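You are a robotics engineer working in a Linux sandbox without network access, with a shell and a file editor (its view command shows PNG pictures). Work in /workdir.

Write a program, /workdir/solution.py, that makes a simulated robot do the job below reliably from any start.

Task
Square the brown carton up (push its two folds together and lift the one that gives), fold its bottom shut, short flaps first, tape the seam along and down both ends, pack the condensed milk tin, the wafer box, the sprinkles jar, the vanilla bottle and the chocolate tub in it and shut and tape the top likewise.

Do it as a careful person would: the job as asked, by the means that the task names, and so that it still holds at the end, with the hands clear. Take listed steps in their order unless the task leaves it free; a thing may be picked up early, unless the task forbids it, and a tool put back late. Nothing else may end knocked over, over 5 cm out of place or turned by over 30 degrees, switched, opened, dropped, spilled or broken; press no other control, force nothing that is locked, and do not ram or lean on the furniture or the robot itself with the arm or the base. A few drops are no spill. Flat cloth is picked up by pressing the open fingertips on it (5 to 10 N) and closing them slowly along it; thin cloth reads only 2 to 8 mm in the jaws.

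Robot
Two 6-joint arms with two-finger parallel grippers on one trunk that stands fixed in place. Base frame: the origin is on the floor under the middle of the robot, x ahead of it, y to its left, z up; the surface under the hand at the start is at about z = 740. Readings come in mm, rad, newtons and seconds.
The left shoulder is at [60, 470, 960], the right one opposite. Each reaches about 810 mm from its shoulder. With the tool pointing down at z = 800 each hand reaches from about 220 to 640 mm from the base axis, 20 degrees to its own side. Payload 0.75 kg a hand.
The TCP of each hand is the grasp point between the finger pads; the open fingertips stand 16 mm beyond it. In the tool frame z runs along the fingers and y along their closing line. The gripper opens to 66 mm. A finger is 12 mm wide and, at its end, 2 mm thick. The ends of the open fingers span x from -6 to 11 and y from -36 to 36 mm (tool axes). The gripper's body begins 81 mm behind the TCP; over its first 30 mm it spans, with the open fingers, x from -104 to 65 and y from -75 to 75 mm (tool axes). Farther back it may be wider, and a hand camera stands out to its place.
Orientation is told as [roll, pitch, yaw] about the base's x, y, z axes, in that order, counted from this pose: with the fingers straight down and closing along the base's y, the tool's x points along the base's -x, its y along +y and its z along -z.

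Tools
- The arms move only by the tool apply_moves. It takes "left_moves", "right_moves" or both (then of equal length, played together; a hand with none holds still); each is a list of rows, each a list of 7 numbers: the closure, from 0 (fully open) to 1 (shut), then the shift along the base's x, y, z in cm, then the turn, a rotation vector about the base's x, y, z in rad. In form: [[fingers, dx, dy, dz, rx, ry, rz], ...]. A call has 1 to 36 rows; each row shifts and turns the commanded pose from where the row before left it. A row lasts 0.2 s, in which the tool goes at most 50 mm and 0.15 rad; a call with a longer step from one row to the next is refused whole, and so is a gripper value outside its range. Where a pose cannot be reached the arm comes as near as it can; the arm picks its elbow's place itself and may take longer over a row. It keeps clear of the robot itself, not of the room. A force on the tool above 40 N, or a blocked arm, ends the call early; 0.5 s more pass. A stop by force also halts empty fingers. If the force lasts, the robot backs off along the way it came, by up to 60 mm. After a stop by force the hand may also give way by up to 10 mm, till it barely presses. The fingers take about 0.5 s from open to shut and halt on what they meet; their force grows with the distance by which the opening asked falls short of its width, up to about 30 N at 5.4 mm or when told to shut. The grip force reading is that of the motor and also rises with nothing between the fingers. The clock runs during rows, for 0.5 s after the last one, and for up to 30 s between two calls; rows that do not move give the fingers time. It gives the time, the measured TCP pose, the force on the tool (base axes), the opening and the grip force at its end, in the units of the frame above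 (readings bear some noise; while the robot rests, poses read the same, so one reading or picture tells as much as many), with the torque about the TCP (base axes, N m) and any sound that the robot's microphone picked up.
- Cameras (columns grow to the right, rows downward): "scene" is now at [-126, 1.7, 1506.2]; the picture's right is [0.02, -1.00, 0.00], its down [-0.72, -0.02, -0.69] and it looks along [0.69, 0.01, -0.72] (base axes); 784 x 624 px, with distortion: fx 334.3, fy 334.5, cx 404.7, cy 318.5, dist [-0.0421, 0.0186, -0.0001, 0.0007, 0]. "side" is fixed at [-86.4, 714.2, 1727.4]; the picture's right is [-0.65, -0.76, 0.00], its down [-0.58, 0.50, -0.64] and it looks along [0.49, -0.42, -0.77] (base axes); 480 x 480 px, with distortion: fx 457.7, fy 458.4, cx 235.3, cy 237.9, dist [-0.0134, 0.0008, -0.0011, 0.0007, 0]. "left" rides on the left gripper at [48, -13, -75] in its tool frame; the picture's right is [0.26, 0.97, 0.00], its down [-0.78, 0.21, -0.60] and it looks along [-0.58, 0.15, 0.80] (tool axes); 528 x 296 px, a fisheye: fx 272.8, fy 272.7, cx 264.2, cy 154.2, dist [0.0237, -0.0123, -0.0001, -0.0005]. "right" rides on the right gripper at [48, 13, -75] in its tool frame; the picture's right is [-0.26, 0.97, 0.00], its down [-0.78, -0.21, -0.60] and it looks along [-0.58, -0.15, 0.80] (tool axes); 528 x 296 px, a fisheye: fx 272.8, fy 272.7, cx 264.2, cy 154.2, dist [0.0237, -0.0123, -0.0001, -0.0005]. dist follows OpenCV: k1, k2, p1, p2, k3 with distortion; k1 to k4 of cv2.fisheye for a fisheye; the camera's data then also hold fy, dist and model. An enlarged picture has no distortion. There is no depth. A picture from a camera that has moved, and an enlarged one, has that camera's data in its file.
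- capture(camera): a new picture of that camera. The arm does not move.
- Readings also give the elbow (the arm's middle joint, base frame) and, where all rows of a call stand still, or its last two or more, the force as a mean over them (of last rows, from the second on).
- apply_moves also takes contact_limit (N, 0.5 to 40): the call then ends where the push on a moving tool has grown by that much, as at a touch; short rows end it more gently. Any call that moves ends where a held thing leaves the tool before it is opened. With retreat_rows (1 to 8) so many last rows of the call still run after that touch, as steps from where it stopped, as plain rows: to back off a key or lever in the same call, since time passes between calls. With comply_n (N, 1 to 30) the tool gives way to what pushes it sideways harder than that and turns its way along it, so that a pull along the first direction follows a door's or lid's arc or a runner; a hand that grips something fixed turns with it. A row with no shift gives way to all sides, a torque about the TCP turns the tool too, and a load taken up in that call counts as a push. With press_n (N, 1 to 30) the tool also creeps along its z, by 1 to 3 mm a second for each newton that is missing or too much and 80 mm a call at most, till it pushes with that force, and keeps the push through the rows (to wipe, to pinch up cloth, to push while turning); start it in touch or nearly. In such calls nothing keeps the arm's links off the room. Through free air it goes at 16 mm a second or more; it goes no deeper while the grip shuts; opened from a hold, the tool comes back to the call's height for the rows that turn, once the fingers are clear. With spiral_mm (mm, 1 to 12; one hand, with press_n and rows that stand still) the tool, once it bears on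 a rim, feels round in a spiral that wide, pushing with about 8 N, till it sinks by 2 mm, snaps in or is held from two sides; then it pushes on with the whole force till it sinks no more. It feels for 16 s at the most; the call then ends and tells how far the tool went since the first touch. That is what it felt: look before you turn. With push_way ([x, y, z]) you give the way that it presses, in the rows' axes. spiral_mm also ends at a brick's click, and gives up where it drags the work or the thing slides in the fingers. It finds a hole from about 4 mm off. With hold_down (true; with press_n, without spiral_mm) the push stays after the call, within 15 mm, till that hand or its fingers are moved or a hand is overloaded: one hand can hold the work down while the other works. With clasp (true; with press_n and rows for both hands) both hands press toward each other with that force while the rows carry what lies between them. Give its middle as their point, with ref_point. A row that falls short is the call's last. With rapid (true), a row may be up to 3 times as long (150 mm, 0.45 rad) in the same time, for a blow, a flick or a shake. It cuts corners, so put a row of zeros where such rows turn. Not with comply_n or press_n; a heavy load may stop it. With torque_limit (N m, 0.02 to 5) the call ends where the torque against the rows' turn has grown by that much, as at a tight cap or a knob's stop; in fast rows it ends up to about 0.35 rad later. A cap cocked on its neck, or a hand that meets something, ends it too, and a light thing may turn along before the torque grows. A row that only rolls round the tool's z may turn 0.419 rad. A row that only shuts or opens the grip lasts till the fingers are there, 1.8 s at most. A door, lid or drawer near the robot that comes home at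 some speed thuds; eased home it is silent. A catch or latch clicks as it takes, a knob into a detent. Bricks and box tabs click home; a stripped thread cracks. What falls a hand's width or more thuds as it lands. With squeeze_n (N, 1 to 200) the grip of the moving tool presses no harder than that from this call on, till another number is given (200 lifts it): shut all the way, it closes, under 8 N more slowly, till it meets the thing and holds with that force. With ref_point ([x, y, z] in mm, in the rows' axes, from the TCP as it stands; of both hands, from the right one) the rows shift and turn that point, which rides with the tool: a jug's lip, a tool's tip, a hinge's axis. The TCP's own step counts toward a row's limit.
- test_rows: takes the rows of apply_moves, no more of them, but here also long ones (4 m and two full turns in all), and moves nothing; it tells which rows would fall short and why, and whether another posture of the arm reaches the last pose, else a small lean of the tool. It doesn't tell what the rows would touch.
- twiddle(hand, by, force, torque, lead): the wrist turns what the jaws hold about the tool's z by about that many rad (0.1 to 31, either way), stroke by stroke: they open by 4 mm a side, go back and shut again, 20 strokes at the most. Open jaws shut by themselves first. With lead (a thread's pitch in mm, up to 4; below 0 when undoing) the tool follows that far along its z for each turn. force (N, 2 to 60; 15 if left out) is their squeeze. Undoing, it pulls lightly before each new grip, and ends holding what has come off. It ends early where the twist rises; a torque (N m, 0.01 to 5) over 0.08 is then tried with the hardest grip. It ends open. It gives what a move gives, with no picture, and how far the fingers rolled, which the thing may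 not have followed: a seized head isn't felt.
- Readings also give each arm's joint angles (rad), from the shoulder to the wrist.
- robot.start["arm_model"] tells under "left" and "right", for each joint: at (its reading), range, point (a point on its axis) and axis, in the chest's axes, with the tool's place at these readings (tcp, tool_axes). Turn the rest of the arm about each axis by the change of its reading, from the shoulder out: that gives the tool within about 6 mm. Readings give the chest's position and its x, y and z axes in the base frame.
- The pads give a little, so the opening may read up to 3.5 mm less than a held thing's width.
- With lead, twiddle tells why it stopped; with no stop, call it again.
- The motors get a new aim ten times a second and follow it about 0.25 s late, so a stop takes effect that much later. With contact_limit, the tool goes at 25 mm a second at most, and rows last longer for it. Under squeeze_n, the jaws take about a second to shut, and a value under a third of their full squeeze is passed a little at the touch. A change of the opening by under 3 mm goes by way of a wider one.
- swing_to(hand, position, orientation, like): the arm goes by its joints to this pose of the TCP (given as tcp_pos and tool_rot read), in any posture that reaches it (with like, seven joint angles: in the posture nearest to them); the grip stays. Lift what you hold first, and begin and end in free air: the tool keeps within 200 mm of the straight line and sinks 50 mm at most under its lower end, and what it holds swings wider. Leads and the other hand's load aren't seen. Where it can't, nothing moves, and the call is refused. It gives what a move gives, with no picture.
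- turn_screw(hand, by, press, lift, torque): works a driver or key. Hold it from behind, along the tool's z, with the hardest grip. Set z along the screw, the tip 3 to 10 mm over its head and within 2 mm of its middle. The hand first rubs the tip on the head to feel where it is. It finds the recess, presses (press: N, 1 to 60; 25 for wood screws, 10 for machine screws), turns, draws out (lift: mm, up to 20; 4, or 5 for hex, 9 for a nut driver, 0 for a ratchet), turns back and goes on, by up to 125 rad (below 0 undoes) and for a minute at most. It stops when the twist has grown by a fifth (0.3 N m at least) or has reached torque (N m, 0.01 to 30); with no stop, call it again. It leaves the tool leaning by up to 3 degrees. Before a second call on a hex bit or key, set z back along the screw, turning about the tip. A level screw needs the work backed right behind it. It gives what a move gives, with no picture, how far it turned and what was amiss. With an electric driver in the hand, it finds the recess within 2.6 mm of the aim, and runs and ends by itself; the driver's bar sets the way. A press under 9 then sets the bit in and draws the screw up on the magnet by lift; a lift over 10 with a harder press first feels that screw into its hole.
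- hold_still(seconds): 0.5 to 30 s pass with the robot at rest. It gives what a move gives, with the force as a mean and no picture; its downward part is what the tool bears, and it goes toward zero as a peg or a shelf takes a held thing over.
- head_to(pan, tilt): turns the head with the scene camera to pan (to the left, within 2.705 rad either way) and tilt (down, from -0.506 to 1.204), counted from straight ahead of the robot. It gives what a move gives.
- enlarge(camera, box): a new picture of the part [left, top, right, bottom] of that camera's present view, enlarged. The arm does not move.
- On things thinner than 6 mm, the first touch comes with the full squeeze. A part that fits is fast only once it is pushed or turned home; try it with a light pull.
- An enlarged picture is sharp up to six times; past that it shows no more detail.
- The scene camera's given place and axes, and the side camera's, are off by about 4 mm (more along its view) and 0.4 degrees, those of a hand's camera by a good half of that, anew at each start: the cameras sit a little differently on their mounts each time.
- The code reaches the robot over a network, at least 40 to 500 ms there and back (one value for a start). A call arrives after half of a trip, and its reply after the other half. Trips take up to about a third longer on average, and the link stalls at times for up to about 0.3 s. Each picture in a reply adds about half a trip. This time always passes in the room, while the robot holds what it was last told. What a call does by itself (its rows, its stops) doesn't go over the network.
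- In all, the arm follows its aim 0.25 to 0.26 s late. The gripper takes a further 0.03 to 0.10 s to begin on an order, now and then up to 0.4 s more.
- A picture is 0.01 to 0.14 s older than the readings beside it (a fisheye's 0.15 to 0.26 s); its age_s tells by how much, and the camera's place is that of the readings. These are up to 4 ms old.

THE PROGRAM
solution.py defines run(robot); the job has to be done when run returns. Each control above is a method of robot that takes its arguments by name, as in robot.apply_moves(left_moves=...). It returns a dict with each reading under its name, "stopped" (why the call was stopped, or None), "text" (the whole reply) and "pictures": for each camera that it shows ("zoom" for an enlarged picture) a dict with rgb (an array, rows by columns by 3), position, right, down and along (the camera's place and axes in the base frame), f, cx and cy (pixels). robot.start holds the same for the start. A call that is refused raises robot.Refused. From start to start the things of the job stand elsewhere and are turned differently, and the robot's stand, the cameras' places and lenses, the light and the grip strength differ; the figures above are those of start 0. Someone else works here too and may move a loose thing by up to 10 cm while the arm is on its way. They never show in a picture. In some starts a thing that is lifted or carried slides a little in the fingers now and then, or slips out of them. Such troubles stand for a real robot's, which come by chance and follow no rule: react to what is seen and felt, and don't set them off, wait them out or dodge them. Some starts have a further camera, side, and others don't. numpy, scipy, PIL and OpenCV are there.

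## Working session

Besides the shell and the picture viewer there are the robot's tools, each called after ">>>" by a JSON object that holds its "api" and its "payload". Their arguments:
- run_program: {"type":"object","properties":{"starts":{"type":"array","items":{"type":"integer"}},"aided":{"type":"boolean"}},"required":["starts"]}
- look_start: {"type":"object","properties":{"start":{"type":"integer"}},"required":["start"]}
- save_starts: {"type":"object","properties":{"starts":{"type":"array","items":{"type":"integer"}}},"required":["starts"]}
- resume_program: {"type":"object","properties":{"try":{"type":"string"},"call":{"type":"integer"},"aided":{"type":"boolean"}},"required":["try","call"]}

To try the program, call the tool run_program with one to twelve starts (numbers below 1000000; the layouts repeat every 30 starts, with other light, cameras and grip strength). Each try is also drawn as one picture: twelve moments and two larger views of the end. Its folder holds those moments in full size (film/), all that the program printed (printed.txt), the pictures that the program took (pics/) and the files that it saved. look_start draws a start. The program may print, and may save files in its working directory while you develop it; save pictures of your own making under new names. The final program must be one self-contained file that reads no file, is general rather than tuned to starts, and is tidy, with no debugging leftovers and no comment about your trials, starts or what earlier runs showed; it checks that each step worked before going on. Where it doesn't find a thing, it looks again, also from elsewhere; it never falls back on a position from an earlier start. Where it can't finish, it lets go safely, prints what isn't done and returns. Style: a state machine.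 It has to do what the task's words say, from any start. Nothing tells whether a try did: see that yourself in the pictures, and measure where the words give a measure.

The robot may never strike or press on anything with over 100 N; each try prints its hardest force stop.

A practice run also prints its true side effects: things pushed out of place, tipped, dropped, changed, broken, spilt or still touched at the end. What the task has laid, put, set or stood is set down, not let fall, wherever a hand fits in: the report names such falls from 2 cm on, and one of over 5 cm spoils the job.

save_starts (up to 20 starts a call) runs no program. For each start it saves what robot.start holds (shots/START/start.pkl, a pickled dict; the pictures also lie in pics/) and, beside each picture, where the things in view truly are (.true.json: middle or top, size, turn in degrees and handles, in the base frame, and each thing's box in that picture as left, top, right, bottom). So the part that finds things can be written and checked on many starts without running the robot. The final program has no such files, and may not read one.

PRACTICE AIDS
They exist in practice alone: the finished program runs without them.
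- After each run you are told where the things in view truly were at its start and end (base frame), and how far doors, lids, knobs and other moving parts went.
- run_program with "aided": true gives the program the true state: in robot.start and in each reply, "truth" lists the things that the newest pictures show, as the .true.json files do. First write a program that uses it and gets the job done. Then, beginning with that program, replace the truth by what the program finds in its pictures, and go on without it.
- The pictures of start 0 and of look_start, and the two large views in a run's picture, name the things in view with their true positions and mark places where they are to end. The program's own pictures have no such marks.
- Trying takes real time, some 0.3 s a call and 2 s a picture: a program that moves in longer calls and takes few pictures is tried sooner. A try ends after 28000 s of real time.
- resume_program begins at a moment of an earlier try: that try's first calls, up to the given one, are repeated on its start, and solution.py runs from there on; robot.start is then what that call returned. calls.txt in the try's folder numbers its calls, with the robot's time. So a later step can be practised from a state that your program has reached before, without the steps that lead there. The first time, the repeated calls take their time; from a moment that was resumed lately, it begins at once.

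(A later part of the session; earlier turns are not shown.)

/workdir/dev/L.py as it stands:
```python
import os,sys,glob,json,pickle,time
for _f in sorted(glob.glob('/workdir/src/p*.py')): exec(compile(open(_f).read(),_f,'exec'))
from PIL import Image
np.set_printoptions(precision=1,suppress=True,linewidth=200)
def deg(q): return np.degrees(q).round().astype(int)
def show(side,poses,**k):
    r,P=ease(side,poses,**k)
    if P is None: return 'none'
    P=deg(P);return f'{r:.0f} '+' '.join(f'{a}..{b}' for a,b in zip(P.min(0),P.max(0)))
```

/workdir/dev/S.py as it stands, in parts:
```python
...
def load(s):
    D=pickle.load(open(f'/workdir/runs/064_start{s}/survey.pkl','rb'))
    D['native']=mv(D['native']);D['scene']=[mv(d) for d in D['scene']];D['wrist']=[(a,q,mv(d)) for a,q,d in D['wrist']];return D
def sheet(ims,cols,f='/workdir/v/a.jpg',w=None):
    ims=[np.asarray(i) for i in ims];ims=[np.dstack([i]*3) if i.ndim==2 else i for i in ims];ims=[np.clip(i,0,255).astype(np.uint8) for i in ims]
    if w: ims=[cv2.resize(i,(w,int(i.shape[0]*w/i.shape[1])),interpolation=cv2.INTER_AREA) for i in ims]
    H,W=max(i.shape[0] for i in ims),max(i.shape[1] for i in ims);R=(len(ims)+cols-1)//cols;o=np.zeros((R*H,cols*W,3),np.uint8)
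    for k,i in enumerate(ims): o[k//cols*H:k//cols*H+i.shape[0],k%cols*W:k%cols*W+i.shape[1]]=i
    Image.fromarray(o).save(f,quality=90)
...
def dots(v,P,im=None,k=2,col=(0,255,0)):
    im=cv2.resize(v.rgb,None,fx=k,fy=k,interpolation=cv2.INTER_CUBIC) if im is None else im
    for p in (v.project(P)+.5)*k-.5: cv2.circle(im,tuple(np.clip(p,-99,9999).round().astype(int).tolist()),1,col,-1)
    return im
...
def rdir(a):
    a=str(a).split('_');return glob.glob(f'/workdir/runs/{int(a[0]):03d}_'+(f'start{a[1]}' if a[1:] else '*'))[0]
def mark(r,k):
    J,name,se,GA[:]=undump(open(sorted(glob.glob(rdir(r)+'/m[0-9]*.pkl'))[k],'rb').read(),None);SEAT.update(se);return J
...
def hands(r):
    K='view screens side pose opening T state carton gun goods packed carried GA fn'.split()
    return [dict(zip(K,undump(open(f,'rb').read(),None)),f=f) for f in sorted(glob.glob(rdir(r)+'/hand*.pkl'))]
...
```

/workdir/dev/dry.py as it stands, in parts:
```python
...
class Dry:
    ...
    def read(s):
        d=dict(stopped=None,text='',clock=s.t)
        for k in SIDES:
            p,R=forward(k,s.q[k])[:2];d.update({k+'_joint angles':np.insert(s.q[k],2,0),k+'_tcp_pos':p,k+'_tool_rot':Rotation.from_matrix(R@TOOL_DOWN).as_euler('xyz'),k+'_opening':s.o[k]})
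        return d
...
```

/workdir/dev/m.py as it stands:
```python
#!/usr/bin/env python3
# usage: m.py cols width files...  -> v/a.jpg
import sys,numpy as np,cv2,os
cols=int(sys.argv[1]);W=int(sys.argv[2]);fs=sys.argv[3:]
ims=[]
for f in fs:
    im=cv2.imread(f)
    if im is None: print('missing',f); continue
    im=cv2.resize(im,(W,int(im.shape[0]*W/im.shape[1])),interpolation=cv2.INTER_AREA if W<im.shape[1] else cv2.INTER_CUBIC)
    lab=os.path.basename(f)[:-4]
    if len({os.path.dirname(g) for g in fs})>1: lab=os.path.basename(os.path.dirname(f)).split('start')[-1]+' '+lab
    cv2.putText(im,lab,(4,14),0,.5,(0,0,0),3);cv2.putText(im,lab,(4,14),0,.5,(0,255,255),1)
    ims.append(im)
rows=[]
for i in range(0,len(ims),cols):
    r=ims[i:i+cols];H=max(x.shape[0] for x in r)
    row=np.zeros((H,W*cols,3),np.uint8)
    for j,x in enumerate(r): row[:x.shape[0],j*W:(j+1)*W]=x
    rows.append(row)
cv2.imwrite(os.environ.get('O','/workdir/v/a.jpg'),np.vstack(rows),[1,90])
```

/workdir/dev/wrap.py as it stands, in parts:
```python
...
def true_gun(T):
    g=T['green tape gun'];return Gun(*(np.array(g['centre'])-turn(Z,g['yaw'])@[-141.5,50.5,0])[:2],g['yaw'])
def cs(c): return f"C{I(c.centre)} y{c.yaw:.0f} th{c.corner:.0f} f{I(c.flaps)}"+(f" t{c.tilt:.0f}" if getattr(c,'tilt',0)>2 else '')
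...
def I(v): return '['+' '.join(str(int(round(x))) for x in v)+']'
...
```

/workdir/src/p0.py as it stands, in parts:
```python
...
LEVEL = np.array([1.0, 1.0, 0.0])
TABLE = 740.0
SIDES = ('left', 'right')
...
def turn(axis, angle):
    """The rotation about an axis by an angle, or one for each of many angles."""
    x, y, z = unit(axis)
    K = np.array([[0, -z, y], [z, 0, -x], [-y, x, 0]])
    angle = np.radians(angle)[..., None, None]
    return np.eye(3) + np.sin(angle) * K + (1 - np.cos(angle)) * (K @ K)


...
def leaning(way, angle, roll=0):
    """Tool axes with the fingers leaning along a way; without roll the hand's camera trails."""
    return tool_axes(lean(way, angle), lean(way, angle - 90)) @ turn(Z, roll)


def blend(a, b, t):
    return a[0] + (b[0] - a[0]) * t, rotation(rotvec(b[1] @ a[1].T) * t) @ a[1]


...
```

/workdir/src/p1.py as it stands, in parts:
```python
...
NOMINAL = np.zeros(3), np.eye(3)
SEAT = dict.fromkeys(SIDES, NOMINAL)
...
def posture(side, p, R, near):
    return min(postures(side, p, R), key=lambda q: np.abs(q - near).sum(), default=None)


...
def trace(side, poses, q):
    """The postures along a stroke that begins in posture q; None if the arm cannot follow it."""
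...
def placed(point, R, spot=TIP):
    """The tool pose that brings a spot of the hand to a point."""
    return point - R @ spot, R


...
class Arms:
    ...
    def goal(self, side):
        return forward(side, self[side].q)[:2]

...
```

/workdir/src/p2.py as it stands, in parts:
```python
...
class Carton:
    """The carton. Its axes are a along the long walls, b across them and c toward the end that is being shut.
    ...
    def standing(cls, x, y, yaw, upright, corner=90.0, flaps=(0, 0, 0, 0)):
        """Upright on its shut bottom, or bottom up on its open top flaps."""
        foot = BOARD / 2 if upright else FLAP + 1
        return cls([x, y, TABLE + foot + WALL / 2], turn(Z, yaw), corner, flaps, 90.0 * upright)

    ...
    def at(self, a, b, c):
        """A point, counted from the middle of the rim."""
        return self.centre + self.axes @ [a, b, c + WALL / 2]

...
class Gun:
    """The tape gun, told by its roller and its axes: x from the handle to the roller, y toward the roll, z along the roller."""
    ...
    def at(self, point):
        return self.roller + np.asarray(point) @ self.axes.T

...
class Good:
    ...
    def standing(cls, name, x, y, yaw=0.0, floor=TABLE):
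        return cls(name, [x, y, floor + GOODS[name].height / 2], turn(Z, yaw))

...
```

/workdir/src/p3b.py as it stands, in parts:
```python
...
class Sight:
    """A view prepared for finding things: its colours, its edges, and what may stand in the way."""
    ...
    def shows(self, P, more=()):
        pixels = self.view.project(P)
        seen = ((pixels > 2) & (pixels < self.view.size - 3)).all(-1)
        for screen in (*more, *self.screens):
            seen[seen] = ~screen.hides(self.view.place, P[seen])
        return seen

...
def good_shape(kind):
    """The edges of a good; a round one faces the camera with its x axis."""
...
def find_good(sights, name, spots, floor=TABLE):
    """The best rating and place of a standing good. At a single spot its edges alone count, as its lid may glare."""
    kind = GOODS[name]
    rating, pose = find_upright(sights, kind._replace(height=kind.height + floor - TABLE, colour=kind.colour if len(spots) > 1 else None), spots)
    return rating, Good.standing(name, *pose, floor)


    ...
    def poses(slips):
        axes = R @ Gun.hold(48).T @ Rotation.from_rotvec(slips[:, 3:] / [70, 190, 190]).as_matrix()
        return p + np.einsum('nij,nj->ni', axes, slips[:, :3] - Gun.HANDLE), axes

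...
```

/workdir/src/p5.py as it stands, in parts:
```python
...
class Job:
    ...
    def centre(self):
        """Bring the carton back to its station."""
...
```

```bash
cd /workdir && grep -E '^(39|40|41|42|43)[0-9] ' runs/072_start5/log.txt | sed 's/C\[.*\] y.*f\[[^]]*\]//' | cut -c1-150; echo; grep -E '^(3[0-8])[0-9] ' runs/072_start6/log.txt | sed 's/C\[.*\] y.*f\[[^]]*\]//' | cut -c1-150 | grep -v -E 'fold|hold_'; echo; grep -E 'take_gun|recover' runs/071_start23/log.txt | sed 's/C\[.*\] y.*f\[[^]]*\]//' | cut -c1-150 | head -8; awk '$2>395 && $2<413' runs/072_start5/calls.txt | cut -c1-200; ls runs/072_start5/a*; python3 dev/m.py 2 700 runs/072_start5/a01* runs/072_start5/film/$(ls runs/072_start5/film | tail -1)
```

```text
391 hold_long_flaps l:e[-2 0 -2] o66 
395 take_gun r:e[1 1 -3] o53 
398 take_gun r:e[-1 1 -2] o53 
400 take_gun r:e[-2 1 -2] o53 
403 take_gun r:e[0 -1 0] o53 
405 take_gun r:e[2 -2 0] o23 
407 take_gun r:e[-2 0 -1] o22  gun@[-3 1 -28]
408 tape r:e[0 0 -3] o22  gun@[-6 0 -35]
410 tape r:e[2 0 0] o23  gun@[-6 -3 -36]
411 tape r:e[-107 -71 -60] o0   thud
415 recover l:e[1 -1 -1] o66 
416 recover r:e[2 0 0] o26 
418 recover r:e[2 1 1] o26 
423 recover l:e[2 -1 -1] o66  gun[8 147 -2]t176
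428 recover r:e[1 0 0] o26 

310 take_gun r:e[-1 0 -3] o53 
313 take_gun r:e[-1 0 -2] o53 
315 take_gun r:e[-3 0 -3] o53 
318 take_gun r:e[2 -2 0] o53 
319 take_gun r:e[3 -1 0] o22 
322 take_gun r:e[-1 -1 -2] o22  gun@[-6 2 -27]
323 tape r:e[1 0 1] o22  gun@[-6 3 -28]
331 tape r:e[1 0 -4] o22  gun@[4 -2 -13]
338 recover l:e[0 0 1] o66  gun@[5 -2 -14]
344 recover r:e[-1 -1 -5] o22  gun@[-5 -2 -39]
348 recover r:e[3 0 -2] o0  gun@[-2 4 -59]
349 recover r:e[3 0 61] o0  gun@[-4 15 -66]
353 recover l:e[0 0 1] o66  gun@[-6 16 -65]
355 recover r:e[4 -1 1] o26  gun[-17 19 0]t0
357 recover r:e[1 1 0] o26  gun[-17 19 0]t0
361 recover l:e[-1 0 -1] o66  gun[-17 19 0]t0
370 recover r:e[1 -1 1] o26 
375 right_gun r:e[-1 -2 -2] o53 
377 right_gun r:e[-2 -1 -1] o53 
378 right_gun r:e[-3 -1 -3] o22 
381 right_gun r:e[2 0 0] o22  gun[21 -17 1]t1
382 right_gun r:e[2 -1 -1] o53  gun[21 -18 0]t0
384 right_gun r:e[2 0 1] o53  gun[21 -18 0]t0
386 right_gun r:e[2 1 1] o53 

347 take_gun r:e[-1 1 0] o53 
351 take_gun r:e[0 0 0] o53 
354 take_gun r:e[-2 1 -1] o53 
356 take_gun r:e[1 -1 0] o53 
358 take_gun r:e[2 -2 0] o24 
361 take_gun r:e[0 0 1] o0  gun@[-11 -17 -67]
366 recover l:e[-1 -1 3] o66  gun@[-11 -15 -67]
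367 recover r:e[0 -1 0] o26  gun[-22 -8 0]t0
210 395.4 s apply_moves
211 397.0 s swing_to
212 398.2 s apply_moves
213 399.4 s hold_still
214 399.6 s capture
215 400.5 s apply_moves
216 402.9 s apply_moves
217 404.6 s apply_moves
218 407.2 s apply_moves
219 408.4 s apply_moves
220 410.0 s apply_moves
221 410.9 s apply_moves
222 411.1 s enlarge
223 412.1 s swing_to
224 412.9 s swing_to
runs/072_start5/a00_trouble.jpg
runs/072_start5/a01_put_gun_back.jpg
runs/072_start5/a02_trouble.jpg
runs/072_start5/a03_trouble.jpg
runs/072_start5/a04_trouble.jpg
runs/072_start5/a05_fail.jpg
runs/072_start5/any00.pkl
```

View /workdir/v/a.jpg

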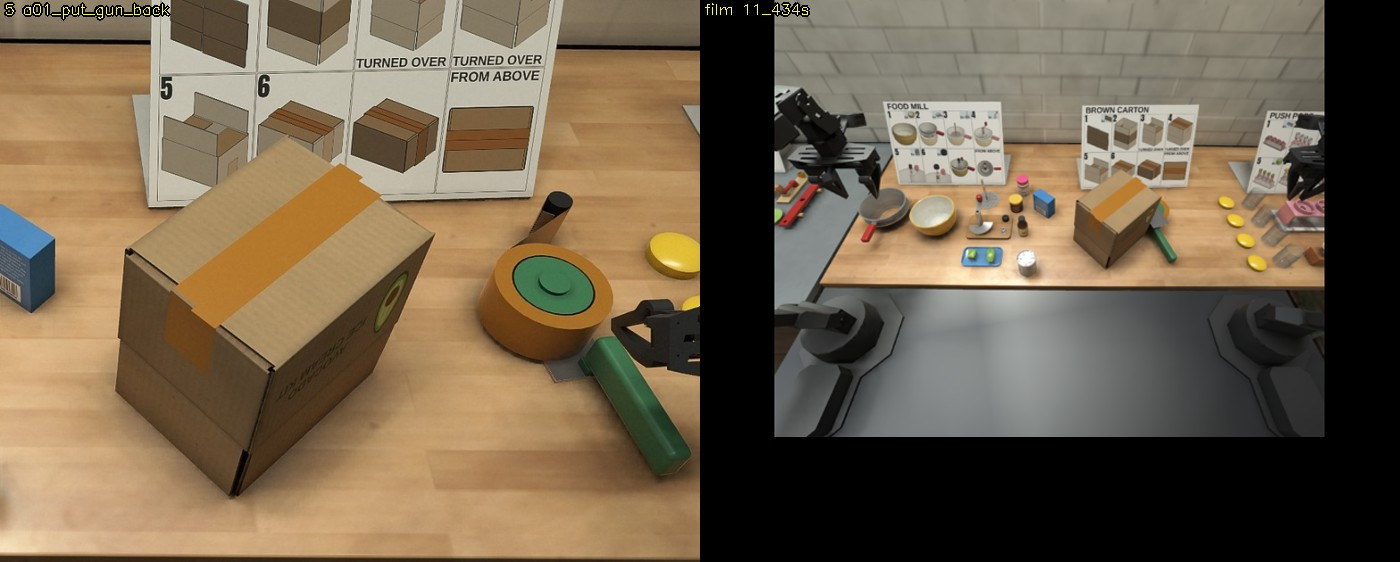

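```bash
cd /workdir && for d in runs/07[12]_*; do grep -B1 -E '^[0-9]+ tape ' $d/log.txt | grep take_gun | sed 's/.*gun@//' | tr '\n' ' '; done; echo; grep -h 'why' runs/072_start7/printed.txt runs/072_start10/printed.txt| cut -c1-400 | head -5;  grep -E '^(9[5-9][0-9]) ' runs/072_start7/log.txt | sed 's/C\[.*//' | cut -c1-150;  grep -E '^(43[0-9]|44[0-9]|45[0-9]) ' runs/072_start10/log.txt | sed 's/C\[.*//' | cut -c1-150; grep -c refused runs/072*/printed.txt; sed -n 1,128p src/p1.py
```

```text
[0 1 3] [2 1 -1] [-1 2 3] [0 2 3] [0 1 6] [-1 1 5] [3 1 1] [2 0 0] [3 0 -2] [0 0 0] [-4 3 2] [-3 3 3] [1 4 -2] [0 3 -3] [0 3 -2] [0 3 -4] [1 3 -1] [1 1 2] [2 2 -2] [2 1 0] [2 1 -1] [2 1 -2] [1 3 1] [2 3 -1] [-1 1 -2] [1 1 -3] [1 2 -6] [-3 1 -28] [-6 2 -27] [0 3 1] [1 2 -1] [0 3 -2] [1 3 -1] [2 2 -1] 
 r0 r3   why w 3 (row 3: the arm can't take that pose from this posture; short by 7.0 mm and 0.017 rad)
 r0 r3   why w 3 (row 3: the arm can't take that pose from this posture; short by 6.0 mm and 0.017 rad)
 r0 r3   why w 3 (row 3: the arm can't take that pose from this posture; short by 7.0 mm and 0.017 rad)
   why ow 3 (row 3: the arm can't take that pose from this posture; short by 7.0 mm and 0.017 rad)
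954 tape r:e[1 0 3] o22 
958 tape r:e[1 0 -2] o22 
962 tape_seam r:e[0 -1 1] o22 
966 tape_seam r:e[1 0 8] o22 
968 tape_seam l:e[0 -1 3] o66 
969 tape_seam l:e[2 1 1] o66 
971 tape_seam l:e[-76 29 16] o0 
976 recover l:e[-2 -1 1] o0 
982 recover r:e[-2 -1 -2] o22 
985 recover r:e[1 1 -1] o22 
987 recover r:e[1 0 0] o22 
988 recover r:e[2 -1 1] o22 
990 recover r:e[2 0 0] o53 
992 recover r:e[-1 -1 -2] o53 
995 recover l:e[0 -1 -5] o0 
996 recover r:e[-1 0 0] o53 
430 tape_seam r:e[0 0 3] o22 
432 tape_seam l:e[-1 -1 5] o0 
436 tape_seam l:e[0 -1 1] o0 
443 put_gun_back r:e[2 -1 -6] o22 
444 put_gun_back r:e[82 31 54] o22 
450 recover r:e[-2 -1 -4] o22 
452 recover r:e[2 -1 0] o22 
453 recover r:e[3 0 3] o22 
456 recover r:e[3 -1 3] o53 
457 recover r:e[1 -3 0] o53 
458 recover r:e[1 -1 1] o53 
runs/072_start10/printed.txt:3
runs/072_start11/printed.txt:1
runs/072_start12/printed.txt:1
runs/072_start23/printed.txt:0
runs/072_start3/printed.txt:0
runs/072_start5/printed.txt:2
runs/072_start6/printed.txt:1
runs/072_start7/printed.txt:0


# ---------------------------------------------------------------- the arms

SHOULDER = {'left': np.array([60.0, 470.0, 960.0]), 'right': np.array([60.0, -470.0, 960.0])}
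MIRROR = {'left': np.array([-1, 1, 1, -1, 1, -1.0]), 'right': np.ones(6)}
UPPER, FORE, HAND, CRANK = np.hypot(300, 60), 300.0, 200.0, np.arctan2(60, 300)
LOW = np.array([-3.054, -1.815, CRANK + 0.1, -3.054, -1.832, -3.054])
HIGH = np.array([3.054, 1.221, 3.106, 3.054, 2.199, 3.054])

# How each shoulder sits on the trunk, as a shift and a tilt: as the robot takes it, and as the calibration finds it.
NOMINAL = np.zeros(3), np.eye(3)
SEAT = dict.fromkeys(SIDES, NOMINAL)

# How far each joint trails its command: by give (rad per N m) and by friction (rad, and rad per N m).
GIVE = np.array([0.0, 3.0, 1.7, 10.0, 6.0, 14.0]) * 1e-3
DRAG = np.array([3.0, 7.5, 7.0, 4.0, 5.0, 4.5]) * 1e-3
DRAG_BY_LOAD = np.array([0.0, 1.75, 0.7, 0.0, 0.0, 0.0]) * 1e-3

# The hand as balls (x, y, z, radius) in tool axes; a finger's y counts from its pad.
TIP, TIP_EDGE = np.array([4.0, 0.0, 16.0]), np.array([0.0, 0.0, 16.0])
PALM = np.array([[x, y, -88, 21] for x in (-16, 15) for y in (-58, -29, 0, 29, 58)]
                + [[-90, 0, -116, 30], [-52, 0, -112, 20], [0, 0, -135, 38], [0, 0, -190, 35]], float)
FINGER = np.array([[-11, 15, -48, 14], [16, 15, -48, 14], [-5, 10, -24, 9], [13, 10, -24, 9],
                   [0, 5, -6, 6], [10, 5, -6, 6], [2, 2, 8, 4], [8, 2, 8, 4], [5, 1, 14, 2]], float)
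LENS = {'left': np.array([55.0, -14, -84, 14]), 'right': np.array([55.0, 14, -84, 14])}
TRUNK = [Solid([-115, 0, 640], [300, 700, 200])] + [Solid(SHOULDER[s] - 40 * Z, [0, 0, 90], radius=85) for s in SIDES]


def forward(side, q, seat=None):
    """The tool's position and axes, the wrist and the elbow, for one posture or many."""
    q = np.moveaxis(np.degrees(q) * MIRROR[side], -1, 0)
    shift, tilt = seat or SEAT[side]
    R = tilt @ turn(Z, q[0]) @ turn(Y, q[1])
    elbow = SHOULDER[side] + shift + R @ [60, 0, 300]
    R = R @ turn(Y, q[2])
    wrist = elbow + FORE * R[..., 2]
    R = R @ turn(Z, q[3]) @ turn(Y, q[4]) @ turn(Z, q[5])
    return wrist + HAND * R[..., 2], R, wrist, elbow


def margin(q):
    return np.minimum(q - LOW, HIGH - q).min(-1)


def postures(side, p, R):
    """The elbow-up joint angles that put the tool in a pose."""
    shift, seat = SEAT[side]
    w, R = (p - HAND * R[:, 2] - SHOULDER[side] - shift) @ seat, seat.T @ R
    if norm(w) > UPPER + FORE - 1:
        return []
    bend = np.arccos((w @ w - UPPER ** 2 - FORE ** 2) / (2 * UPPER * FORE))
    tilt = np.arctan2(np.hypot(w[0], w[1]), w[2]) - np.arctan2(FORE * np.sin(bend), UPPER + FORE * np.cos(bend))
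    arm = [np.arctan2(w[1], w[0]), tilt - CRANK, bend + CRANK]
    M = (turn(Z, bearing(w)) @ turn(Y, np.degrees(tilt + bend))).T @ R
    found = [np.array(arm + [np.arctan2(s * M[1, 2], s * M[0, 2]), s * np.arccos(np.clip(M[2, 2], -1, 1)),
                             np.arctan2(s * M[2, 1], -s * M[2, 0])]) * MIRROR[side] for s in (1, -1)]
    return [q for q in found if margin(q) > 0]


def posture(side, p, R, near):
    return min(postures(side, p, R), key=lambda q: np.abs(q - near).sum(), default=None)


def torques(side, q, loads=()):
    """Joint torques (N m) from the arm's weight and from loads (point in tool axes, force)."""
    m = MIRROR[side]
    p, R, wrist, elbow = forward(side, q)
    shoulder, pitch, fore = SHOULDER[side], turn(Z, np.degrees(q[0] * m[0])) @ Y, unit(wrist - elbow)
    axes = np.array([Z, pitch, pitch, fore, turn(fore, np.degrees(q[3] * m[3])) @ pitch, R[:, 2]]) * m[:, None]
    points = np.array([shoulder, shoulder, elbow, wrist, wrist, wrist])
    forces = [(wrist + R @ [-10, 0, 90], -8.8 * Z, 6), ((wrist + elbow) / 2, -8.8 * Z, 3), (0.3 * shoulder + 0.7 * elbow, -7.8 * Z, 2)]
    tau = np.zeros(6)
    for point, force, n in forces + [(p + R @ point, force, 6) for point, force in loads]:
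        tau[:n] += (np.cross(point - points[:n], force) * axes[:n]).sum(1) / 1000
    return tau


def hand_balls(side, opening):
    fingers = FINGER + [0, opening / 2, 0, 0]
    return np.vstack([PALM, LENS[side], fingers, fingers * [1, -1, 1, 1]])


def body(side, q, opening=66.0, held=()):
    """The hand, what it holds and the forearm as balls, for one posture or many."""
    p, R, wrist, elbow = forward(side, q)
    local = np.vstack([hand_balls(side, opening), *held])
    hand = p[..., None, :] + local[:, :3] @ np.swapaxes(R, -1, -2)
    fore = wrist[..., None, :] + np.linspace(0.15, 1, 7)[:, None] * (elbow - wrist)[..., None, :]
    return Balls(np.concatenate([hand, fore], -2), np.r_[local[:, 3], [35] * 7])


def trace(side, poses, q):
    """The postures along a stroke that begins in posture q; None if the arm cannot follow it."""
    path = [q]
    for a, b in zip(poses, poses[1:]):
        n = count(a, b, 40, 14)
        for k in range(1, n + 1):
            q = posture(side, *blend(a, b, k / n), path[-1])
            if q is None or np.abs(q - path[-1]).max() > 1.0:
                return None
            path.append(q)


def ease(side, poses, solids=(), opening=66.0, held=()):
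    """The room in mm (a radian of joint travel counts as 100) that the best postures leave along a stroke, and those postures."""
    best = -np.inf, None
    for q in postures(side, *poses[0][:2]):
        path = trace(side, poses, q)
        if path is not None:
            room = min(100 * margin(path).min(), 100 * (np.abs(path[:, 4]).min() - 0.12),
                       body(side, path, opening, held).clearance(TRUNK + list(solids)).min())
            if room > best[0]:
                best = room, path
            if room > 10:
                break
    return best


def easiest(side, strokes):
    """The first of some strokes that leaves an arm room enough, or else the one that leaves the most."""
    return max(strokes, key=lambda stroke: min(ease(side, stroke)[0], 10))


def glide(a, b, n):
    """n postures from a to b. The forearm and the hand roll only while the wrist is bent."""
    path = np.linspace(a, b, n)
```

```bash
cd /workdir && cat > /tmp/a.py <<'E'
exec(open('/workdir/dev/S.py').read())
import re
for r in ('72_7','72_3','72_11','71_1','71_18'):
  ms=sorted(glob.glob(rdir(r)+'/m[0-9]*.pkl'));ks=[k for k,f in enumerate(ms) if '_tape_seam_' in f]
  for k in ks[:2]:
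    J=mark(r,k);box=J.carton;q=J.arms['left'].q;p,R0=J.arms.goal('left')
    R = leaning(turn(Z, -51) @ box.a, 63)
    path=trace('left',[(p,R0),(p+40*Z-30*box.a,R0),placed(box.at(-70, 80, 40), R),placed(box.at(-10, 55, 30), R),placed(box.at(-10, 55, 5), R)],q)
    print(r,cs(box));print(np.degrees(path).round().astype(int).T[2:])
E
python3 /tmp/a.py; cat dev/dry.py | head -70
```

```text
72_7 C[409 -142 872] y-46 th87 f[90 90 90 88]
exec(open('/workdir/dev/S.py').read())
GIVE*=0;DRAG*=0;DRAG_BY_LOAD*=0
class Dry:
    class Refused(Exception):pass
    def __init__(s):
        s.q={k:postures(k,REST[k]+50,TOOL_DOWN)[0] for k in SIDES};s.o={k:66 for k in SIDES};s.t=0;s.start=s.read()
    def read(s):
        d=dict(stopped=None,text='',clock=s.t)
        for k in SIDES:
            p,R=forward(k,s.q[k])[:2];d.update({k+'_joint angles':np.insert(s.q[k],2,0),k+'_tcp_pos':p,k+'_tool_rot':Rotation.from_matrix(R@TOOL_DOWN).as_euler('xyz'),k+'_opening':s.o[k]})
        return d
    def swing_to(s,hand,position,orientation,like): s.q[hand]=np.delete(like,2);return s.read()
M={};W={}
def play(A,frames,rest=0,**o):
    r=A.robot;r.t+=.2*(len(frames)+rest)+.8
    for f in frames:
        for k,(q,g) in f.items():
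            M['jump']=min(M.get('jump',0),-np.degrees(np.abs(q-r.q[k]).max()));r.q[k]=A[k].q=q;A[k].grip=g;r.o[k]=66*(1-g)
            if g==1:
                p=forward(k,q)[0]
                for x in J.goods.values():
                    if norm(x.centre-p)<40: A[k].w=x.kind.width
                if J.gun and norm(J.gun.at(Gun.HANDLE)-p)<9: A[k].w=22
                r.o[k]=getattr(A[k],'w',0) or 2.5*(NAME=='stand')
            else: A[k].w=0
        b={k:body(k,r.q[k],r.o[k],A[k].held) for k in SIDES}
        v=dict(hands=b['left'].clearance([b['right']]),trunk=min(x.clearance(TRUNK) for x in b.values()),lim=min(np.degrees(margin(q)) for q in r.q.values()))
        if J.goods and NAME not in('pack','make_room'): v['goods']=min(x.clearance([g.solid() for g in J.goods.values()]) for x in b.values())
        if J.carton: v['room']=min(x.clearance([J.eyes.room]) for x in b.values())
        if sys._getframe(1).f_code.co_name=='move': v['sing']=min(np.degrees(abs(r.q[k][4])) for k in f)
        for k in v:
            if v[k]<M.get(k,999): M[k]=v[k];W[k]=f"{sys._getframe(2).f_lineno}:{[id(x) for x in frames].index(id(f))}/{len(frames)}"
    A.last=r.read();A.heard='rip'
    if NAME=='square' and 'push' in open('/workdir/src/p5.py').readlines()[sys._getframe(2).f_lineno-1]: A.last['right_joint angles'][0]-=.06
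Arms.play=play;Eyes.held_gun=lambda s:HOLD or J.hold;HOLD=None;Eyes.tape_from_head=Eyes.tape_from_hand=lambda *a:True;Eyes.in_carton=lambda s,g:g
def dry(start,verb):
    global J,NAME
    def sv(s,shots): s.room=pickle.load(open(f'/workdir/v/room{start}.pkl','rb'));f=pickle.load(open(f'/workdir/v/f{start}.pkl','rb'));return f[0].moved(f[0].pose) if hasattr(f[0],'pose') else Carton(f[0].centre,f[0].axes,f[0].corner),f[1],{n:Good(n,g.centre,g.axes) for n,g in f[2].items()}
    Eyes.survey=sv;Eyes.aim=Eyes.shot=lambda *a:0;Eyes.carton=lambda s,e,*a:e.folded({2:90,3:90}) if NAME in('put_gun_back','hold_long_flaps') else e;Eyes.goods=Eyes.gun_at_hand=Eyes.gun=lambda s,g,*a:g;Eyes.at_hand=lambda s,a,g:g
    J=Job(Dry());state=J.survey;out=[];T0=time.time()
    globals()['print']=lambda *a,**k:out.append(f'{a[1][0]}-{a[2].split()[-1]}{a[3]}') if 'take' in a[0] else 0
    try:
      for _ in range(46):
        if not state: break
        NAME=state.__name__;M.clear();t0=time.time();state=state()
        w=[f'{k}{v:.0f}'+f'@{W.get(k)}'*verb for k,v in M.items() if (v<(12 if k!='jump' else -20) if verb else k in('room','goods','trunk','hands') and v<2 and 'gun' not in NAME or k=='sing' and v<12 or k=='lim' and v<2.5)]
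        if w or verb: out.append(NAME+(f' t{J.arms.robot.t:.0f} cpu{time.time()-t0:.0f} '*verb)+'('+' '.join(w)+')'+'\n'*verb)
        if NAME=='flip': out.append('|')
    except Trouble as e: out.append(f'FAIL {NAME} {e}')
    del globals()['print'];print(start,*out,f't{J.arms.robot.t:.0f} cpu{time.time()-T0:.0f}',flush=True)
if __name__=='__main__':
    for s in sys.argv[1:]: dry(int(s),len(sys.argv)==2)AttributeError: 'NoneType' object has no attribute 'degrees'

The above exception was the direct cause of the following exception:

Traceback (most recent call last):
  File "/tmp/a.py", line 9, in <module>
    print(r,cs(box));print(np.degrees(path).round().astype(int).T[2:])
                           ~~~~~~~~~~^^^^^^
TypeError: loop of ufunc does not support argument 0 of type NoneType which has no callable degrees method
```

```bash
cd /workdir && cat > /tmp/a.py <<'E'
exec(open('/workdir/dev/S.py').read())
J=mark('72_7',15);q0=J.arms['left'].q;print(np.degrees(q0))
SEAT.update(dict.fromkeys(SIDES,NOMINAL))
def fine(side,poses,q):
    P=[]
    for a,b in zip(poses,poses[1:]):
        for t in np.linspace(0,1,9)[1:]:
            q=posture(side,*blend(a,b,t),q);P.append(q)
    return np.degrees(P)
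print([round(true_gun({t['name']:t for t in json.load(open(glob.glob(f'/workdir/shots/{s}/pics/*scene*.true.json')[0]))}).at(Gun.ROLL)[1]+225) for s in range(30)] if 0 else '')
for up in (0,1):
  for x,y,yaw in ((398,-180,-49),(410,-145,-45),(418,-120,-44),(398,-120,-49)):
    box=Carton.standing(x,y,yaw,up,90,(90,)*4)
    p,R0=placed(box.at(-60,0,5),leaning(box.a,45))
    R = leaning(turn(Z, -51) @ box.a, 63)
    P=fine('left',[(p,R0),(p+40*Z-30*box.a,R0),placed(box.at(-70, 80, 40), R),placed(box.at(-10, 55, 30), R),placed(box.at(-10, 55, 5), R)],q0)
    print(up,x,y,'q4',I(P[::2,4]),'q3',I(P[::4,3]))
E
python3 /tmp/a.py; cat dev/L.py; ls shots/0 shots/0/pics
```

```text
[ 66.3  33.2  73.8 -27.8  32.6  38.9]

0 398 -180 q4 [36 37 37 38 30 23 31 46 54 54 55 56 57 56 56 55] q3 [-23 -23 -14 55 67 64 60 61]
0 410 -145 q4 [34 35 35 36 28 19 27 43 51 51 51 51 51 51 50 50] q3 [-28 -28 -20 59 71 68 65 67]
0 418 -120 q4 [32 32 33 34 26 18 27 43 51 51 51 51 51 51 50 50] q3 [-29 -29 -20 63 73 70 68 69]
0 398 -120 q4 [28 28 29 30 24 20 32 48 56 56 56 56 55 55 55 55] q3 [-25 -25 -12 65 71 69 67 68]
1 398 -180 q4 [27 27 27 28 20 13 26 42 51 51 51 52 52 52 52 51] q3 [-30 -31 -21 73 75 70 66 67]
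1 410 -145 q4 [25 26 26 27 18 9 23 40 48 48 48 48 48 48 47 47] q3 [-38 -38 -31 82 80 76 73 74]
1 418 -120 q4 [23 23 24 24 16 9 24 41 49 49 48 48 48 48 48 48] q3 [-41 -41 -34 86 81 78 76 77]
1 398 -120 q4 [18 19 19 20 12 12 29 46 53 53 53 52 52 52 52 52] q3 [-39 -38 -23 84 78 76 74 75]
import os,sys,glob,json,pickle,time
for _f in sorted(glob.glob('/workdir/src/p*.py')): exec(compile(open(_f).read(),_f,'exec'))
from PIL import Image
np.set_printoptions(precision=1,suppress=True,linewidth=200)
def deg(q): return np.degrees(q).round().astype(int)
def show(side,poses,**k):
    r,P=ease(side,poses,**k)
    if P is None: return 'none'
    P=deg(P);return f'{r:.0f} '+' '.join(f'{a}..{b}' for a,b in zip(P.min(0),P.max(0)))
shots/0:
pics
start.pkl

shots/0/pics:
000_left.json
000_left.png
000_left.true.json
000_right.json
000_right.png
000_right.true.json
000_scene.json
000_scene.png
000_scene.true.json
000_side.json
000_side.png
000_side.true.json
```

```bash
cd /workdir && cat > /tmp/a.py <<'E'
exec(open('/workdir/dev/S.py').read())
J=mark('72_7',15);q0=J.arms['left'].q
SEAT.update(dict.fromkeys(SIDES,NOMINAL))
def fine(side,poses,q):
    P=[]
    for a,b in zip(poses,poses[1:]):
        for t in np.linspace(0,1,9)[1:]:
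            q=posture(side,*blend(a,b,t),q);P.append(q)
    return np.degrees(P)
def TT(s):
    d=json.load(open(f'/workdir/shots/{s}/pics/000_scene.true.json'));d=d if isinstance(d,list) else d['things'];return {t['name']:t for t in d}
print({s:round(true_gun(TT(s)).at(Gun.ROLL)[1]+225) for s in range(30)})
for up in (0,1):
  for x,y,yaw in ((398,-180,-49),(410,-145,-45),(418,-120,-44),(398,-120,-49),(405,-100,-46)):
    box=Carton.standing(x,y,yaw,up,90,(90,)*4)
    p,R0=placed(box.at(-60,0,5),leaning(box.a,45))
    R = leaning(turn(Z, -51) @ box.a, 63)
    P=fine('left',[(p+85*Z,R0),(p,R0),(p+40*Z-30*box.a,R0),placed(box.at(-80,45,45),leaning(turn(Z,-35)@box.a,48)),placed(box.at(-70, 80, 40), R),placed(box.at(-10, 55, 30), R)],q0)
    print(up,x,y,'q4',I(P[::2,4]),'q3',I(P[::4,3]))
E
python3 /tmp/a.py
```

```text
Traceback (most recent call last):
  File "/tmp/a.py", line 12, in <module>
    print({s:round(true_gun(TT(s)).at(Gun.ROLL)[1]+225) for s in range(30)})
                   ~~~~~~~~^^^^^^^
  File "<string>", line 22, in true_gun
KeyError: 'green tape gun'
```

```bash
cd /workdir && sed -i "s|^    d=json.load.*|    o={}\n    for f in glob.glob(f'/workdir/shots/{s}/pics/*.true.json'):\n        d=json.load(open(f));d=d if isinstance(d,list) else d['things'];o.update({t['name']:t for t in d})\n    return o|; s|for s in range(30)})|for s in range(30) if 'green tape gun' in TT(s)})|" /tmp/a.py && python3 /tmp/a.py
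```

```text
{}
0 398 -180 q4 [48 44 41 38 36 37 37 38 35 31 32 37 41 43 47 51 54 54 55 56] q3 [-18 -20 -23 -23 -17 17 42 59 67 64]
0 410 -145 q4 [45 42 38 35 34 35 35 36 33 28 28 32 36 39 43 48 51 51 51 51] q3 [-22 -25 -28 -28 -22 15 44 63 71 68]
0 418 -120 q4 [42 39 36 33 32 32 33 34 31 26 26 31 36 39 43 49 51 51 51 51] q3 [-22 -26 -29 -29 -22 18 46 65 73 70]
0 398 -120 q4 [39 35 32 29 28 28 29 30 28 25 28 34 40 43 48 53 56 56 56 56] q3 [-18 -22 -25 -25 -16 26 49 65 71 69]
0 405 -100 q4 [38 35 32 29 28 28 29 30 27 23 25 32 37 41 46 51 54 54 53 53] q3 [-21 -25 -29 -29 -21 24 50 67 73 71]
1 398 -180 q4 [36 33 31 28 27 27 27 28 24 20 21 28 33 37 42 48 51 51 51 52] q3 [-23 -27 -30 -31 -24 25 52 69 75 70]
1 410 -145 q4 [34 31 29 26 25 26 26 27 23 16 17 23 29 34 39 45 48 48 48 48] q3 [-28 -33 -38 -38 -32 25 57 75 80 76]
1 418 -120 q4 [31 28 26 24 23 23 24 24 20 14 15 23 29 34 40 46 49 49 48 48] q3 [-29 -35 -41 -41 -34 30 61 77 81 78]
1 398 -120 q4 [27 25 22 19 18 19 19 20 16 13 18 26 33 38 44 50 53 53 53 52] q3 [-25 -32 -39 -38 -27 42 62 75 78 76]
1 405 -100 q4 [27 24 22 19 19 19 20 20 16 11 15 24 31 36 42 49 52 51 51 50] q3 [-30 -37 -45 -44 -35 42 65 78 81 79]
```

```bash
cd /workdir && cat dev/d2.py; grep again runs/072_start23/log.txt | tail -4; cat > /tmp/a.py <<'E'
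exec(open('/workdir/dev/S.py').read())
H=hands('72_23');h=H[21];g=h['goods']['wafer box'];v=h['view'];S=Sight(v,h['screens'])
sh=good_shape(g.kind)[:,0]@g.axes.T+g.centre*LEVEL+TABLE*Z
print(find_good([S],g.name,g.centre[None]*LEVEL),S.shows(g.centre[None]+40*Z), h['opening'])
ims=[dots(v,sh,k=1.5)]
H=hands('72_12');h=[h for h in H if h['state']=='pack'][-1];ims+=[dots(h['view'],h['goods']['chocolate tub'].centre[None],k=1.5)]
for s in (12,6,23): ims.append(np.array(Image.open(sorted(glob.glob(f'/workdir/runs/072_start{s}/a*fail.jpg'))[0])))
sheet(ims,2,w=790)
E
python3 /tmp/a.py; grep -A12 'flip t' runs/072_start12/printed.txt | cut -c1-200;  grep -A12 'flip t' runs/072_start6/printed.txt | cut -c1-200
```

```text
import sys
a=sys.argv[1:];sys.argv=sys.argv[:1]
exec(open('/workdir/dev/dry.py').read())
def plan(J,f,extra=()):
    k=1.0;ys,xs=np.meshgrid(np.arange(500,-600,-1),np.arange(800,150,-1));im=np.full(xs.shape+(3,),255,np.uint8)
    P=np.dstack([xs,ys,0*xs+TABLE+20.]);h=ndimage.map_coordinates(J.eyes.room.height,np.moveaxis((P-Room.LOW)/6,-1,0)[:2],order=0)
    im[h>0]=np.clip(230-h[h>0],0,255)[:,None]
    for z in range(5,190,6):
        for s in J.carton.solids(): im[s.distance(P+(z-20)*Z)<1]=(200,150,80)
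    for s in J.gun.solids(): im[s.distance(P)<0]=(0,200,0)
    for g in [*J.goods.values(),*J.packed.values()]:
        im[g.solid().distance(P)<0]=(255,0,0);cv2.putText(im,g.name.split()[-1],(int(500-g.centre[1]-15),int(800-g.centre[0])),0,.45,(0,0,0))
    for i,g in enumerate(extra): cv2.putText(im,str(i),(int(500-g.centre[1]-5),int(800-g.centre[0]+4)),0,.35,(0,0,255))
    for s in SIDES:
        for r in (500,600): cv2.circle(im,(int(500-SHOULDER[s][1]),740),r,(0,150,150))
    Image.fromarray(im).save(f)
if a:
    dry(int(a[0]),0)
    g=list(J.goods.values())[0];plan(J,f'v/p{a[0]}.png',J.free_places(g,[]))
    for g in J.goods.values(): print(g.name,g.centre,g.yaw)
   again sprinkles jar 0.36 0.36 [ 0.  -0.5  0. ] [ 0.  -0.5  0. ]
   again wafer box 0.48 0.48 [0.3 0.  0. ] [ 0.2 -0.1  0. ]
   again sprinkles jar 0.35 0.35 [0. 0. 0.] [0. 0. 0.]
   again wafer box 0.19 0.17 [ 7.6 16.6  0. ] [ 7.1 16.9  0. ]
(np.float64(0.14706223115139322), <__main__.Good object at 0x7f12574687d0>) [ True] 66.1
32 flip t633 C[412 -136 798] y-46 th93 f[-1 0 1 0]
33 spread t657 C[411 -138 797] y-47 th93 f[-1 0 -58 -60]
34 spread t672 C[409 -136 797] y-47 th93 f[-62 -59 -58 -60]
35 spread t672 C[409 -136 797] y-47 th93 f[-62 -59 -58 -60]
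   take right condensed milk tin 10 [ 0.6 -1.3]   packed 0.40 [ 0.6 -0.3]36 pack t712 
   take left wafer box 22 [ 2.4 -0.7]37 pack t744 
   take right wafer box 5 [1. 0.]   packed 0.50 [ 3.3 -1.3]38 pack t772 
   take left sprinkles jar 22 [1.7 0. ]39 pack t810 
   take right sprinkles jar 5 [-0.6 -1.4]   packed 0.41 [ 1.7 -0.7]40 pack t838 
   take left chocolate tub 0 [ 3.  -0.7]41 pack t863  tub[-4 3 0]t0
   take right chocolate tub 5 [-0.6 -1. ]   packed 0.42 [ 15.9 -16.5]42 pack t898  tub[-1 1 -2]t6
   TROUBLE pack no hand can get at the goods tub[-1 1 -2]t6
43 pack t902  tub[-1 1 -2]t6
29 flip t541 C[405 -124 798] y-44 th93 f[0 0 1 0]
30 spread t566 C[405 -124 797] y-44 th93 f[0 0 -60 -62]
31 spread t583 C[401 -121 797] y-45 th93 f[-62 -59 -60 -61]
32 spread t583 C[401 -121 797] y-45 th93 f[-62 -59 -60 -61]
   take right sprinkles jar 10 [-0.3 -0.3]   packed 0.42 [-2. -1.]33 pack t618 
   take left wafer box 22 [ 1.3 -0.7]34 pack t654 
   take right wafer box 10 [1.7 0. ]   packed 0.32 [-1.7 -2.3]35 pack t685 
   take left vanilla bottle 30 [1.  0.3]36 pack t727 
   take right vanilla bottle 10 [1.  0.7]   packed 0.34 [-0.3 -3. ]37 pack t760 
   take left chocolate tub 0 [2.  0.3]38 pack t796 
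   take right chocolate tub 10 [ 0.3 -0.3]   packed 0.46 [-1.4 -1. ]39 pack t826 
   TROUBLE pack no hand can get at the goods
40 pack t830 
```

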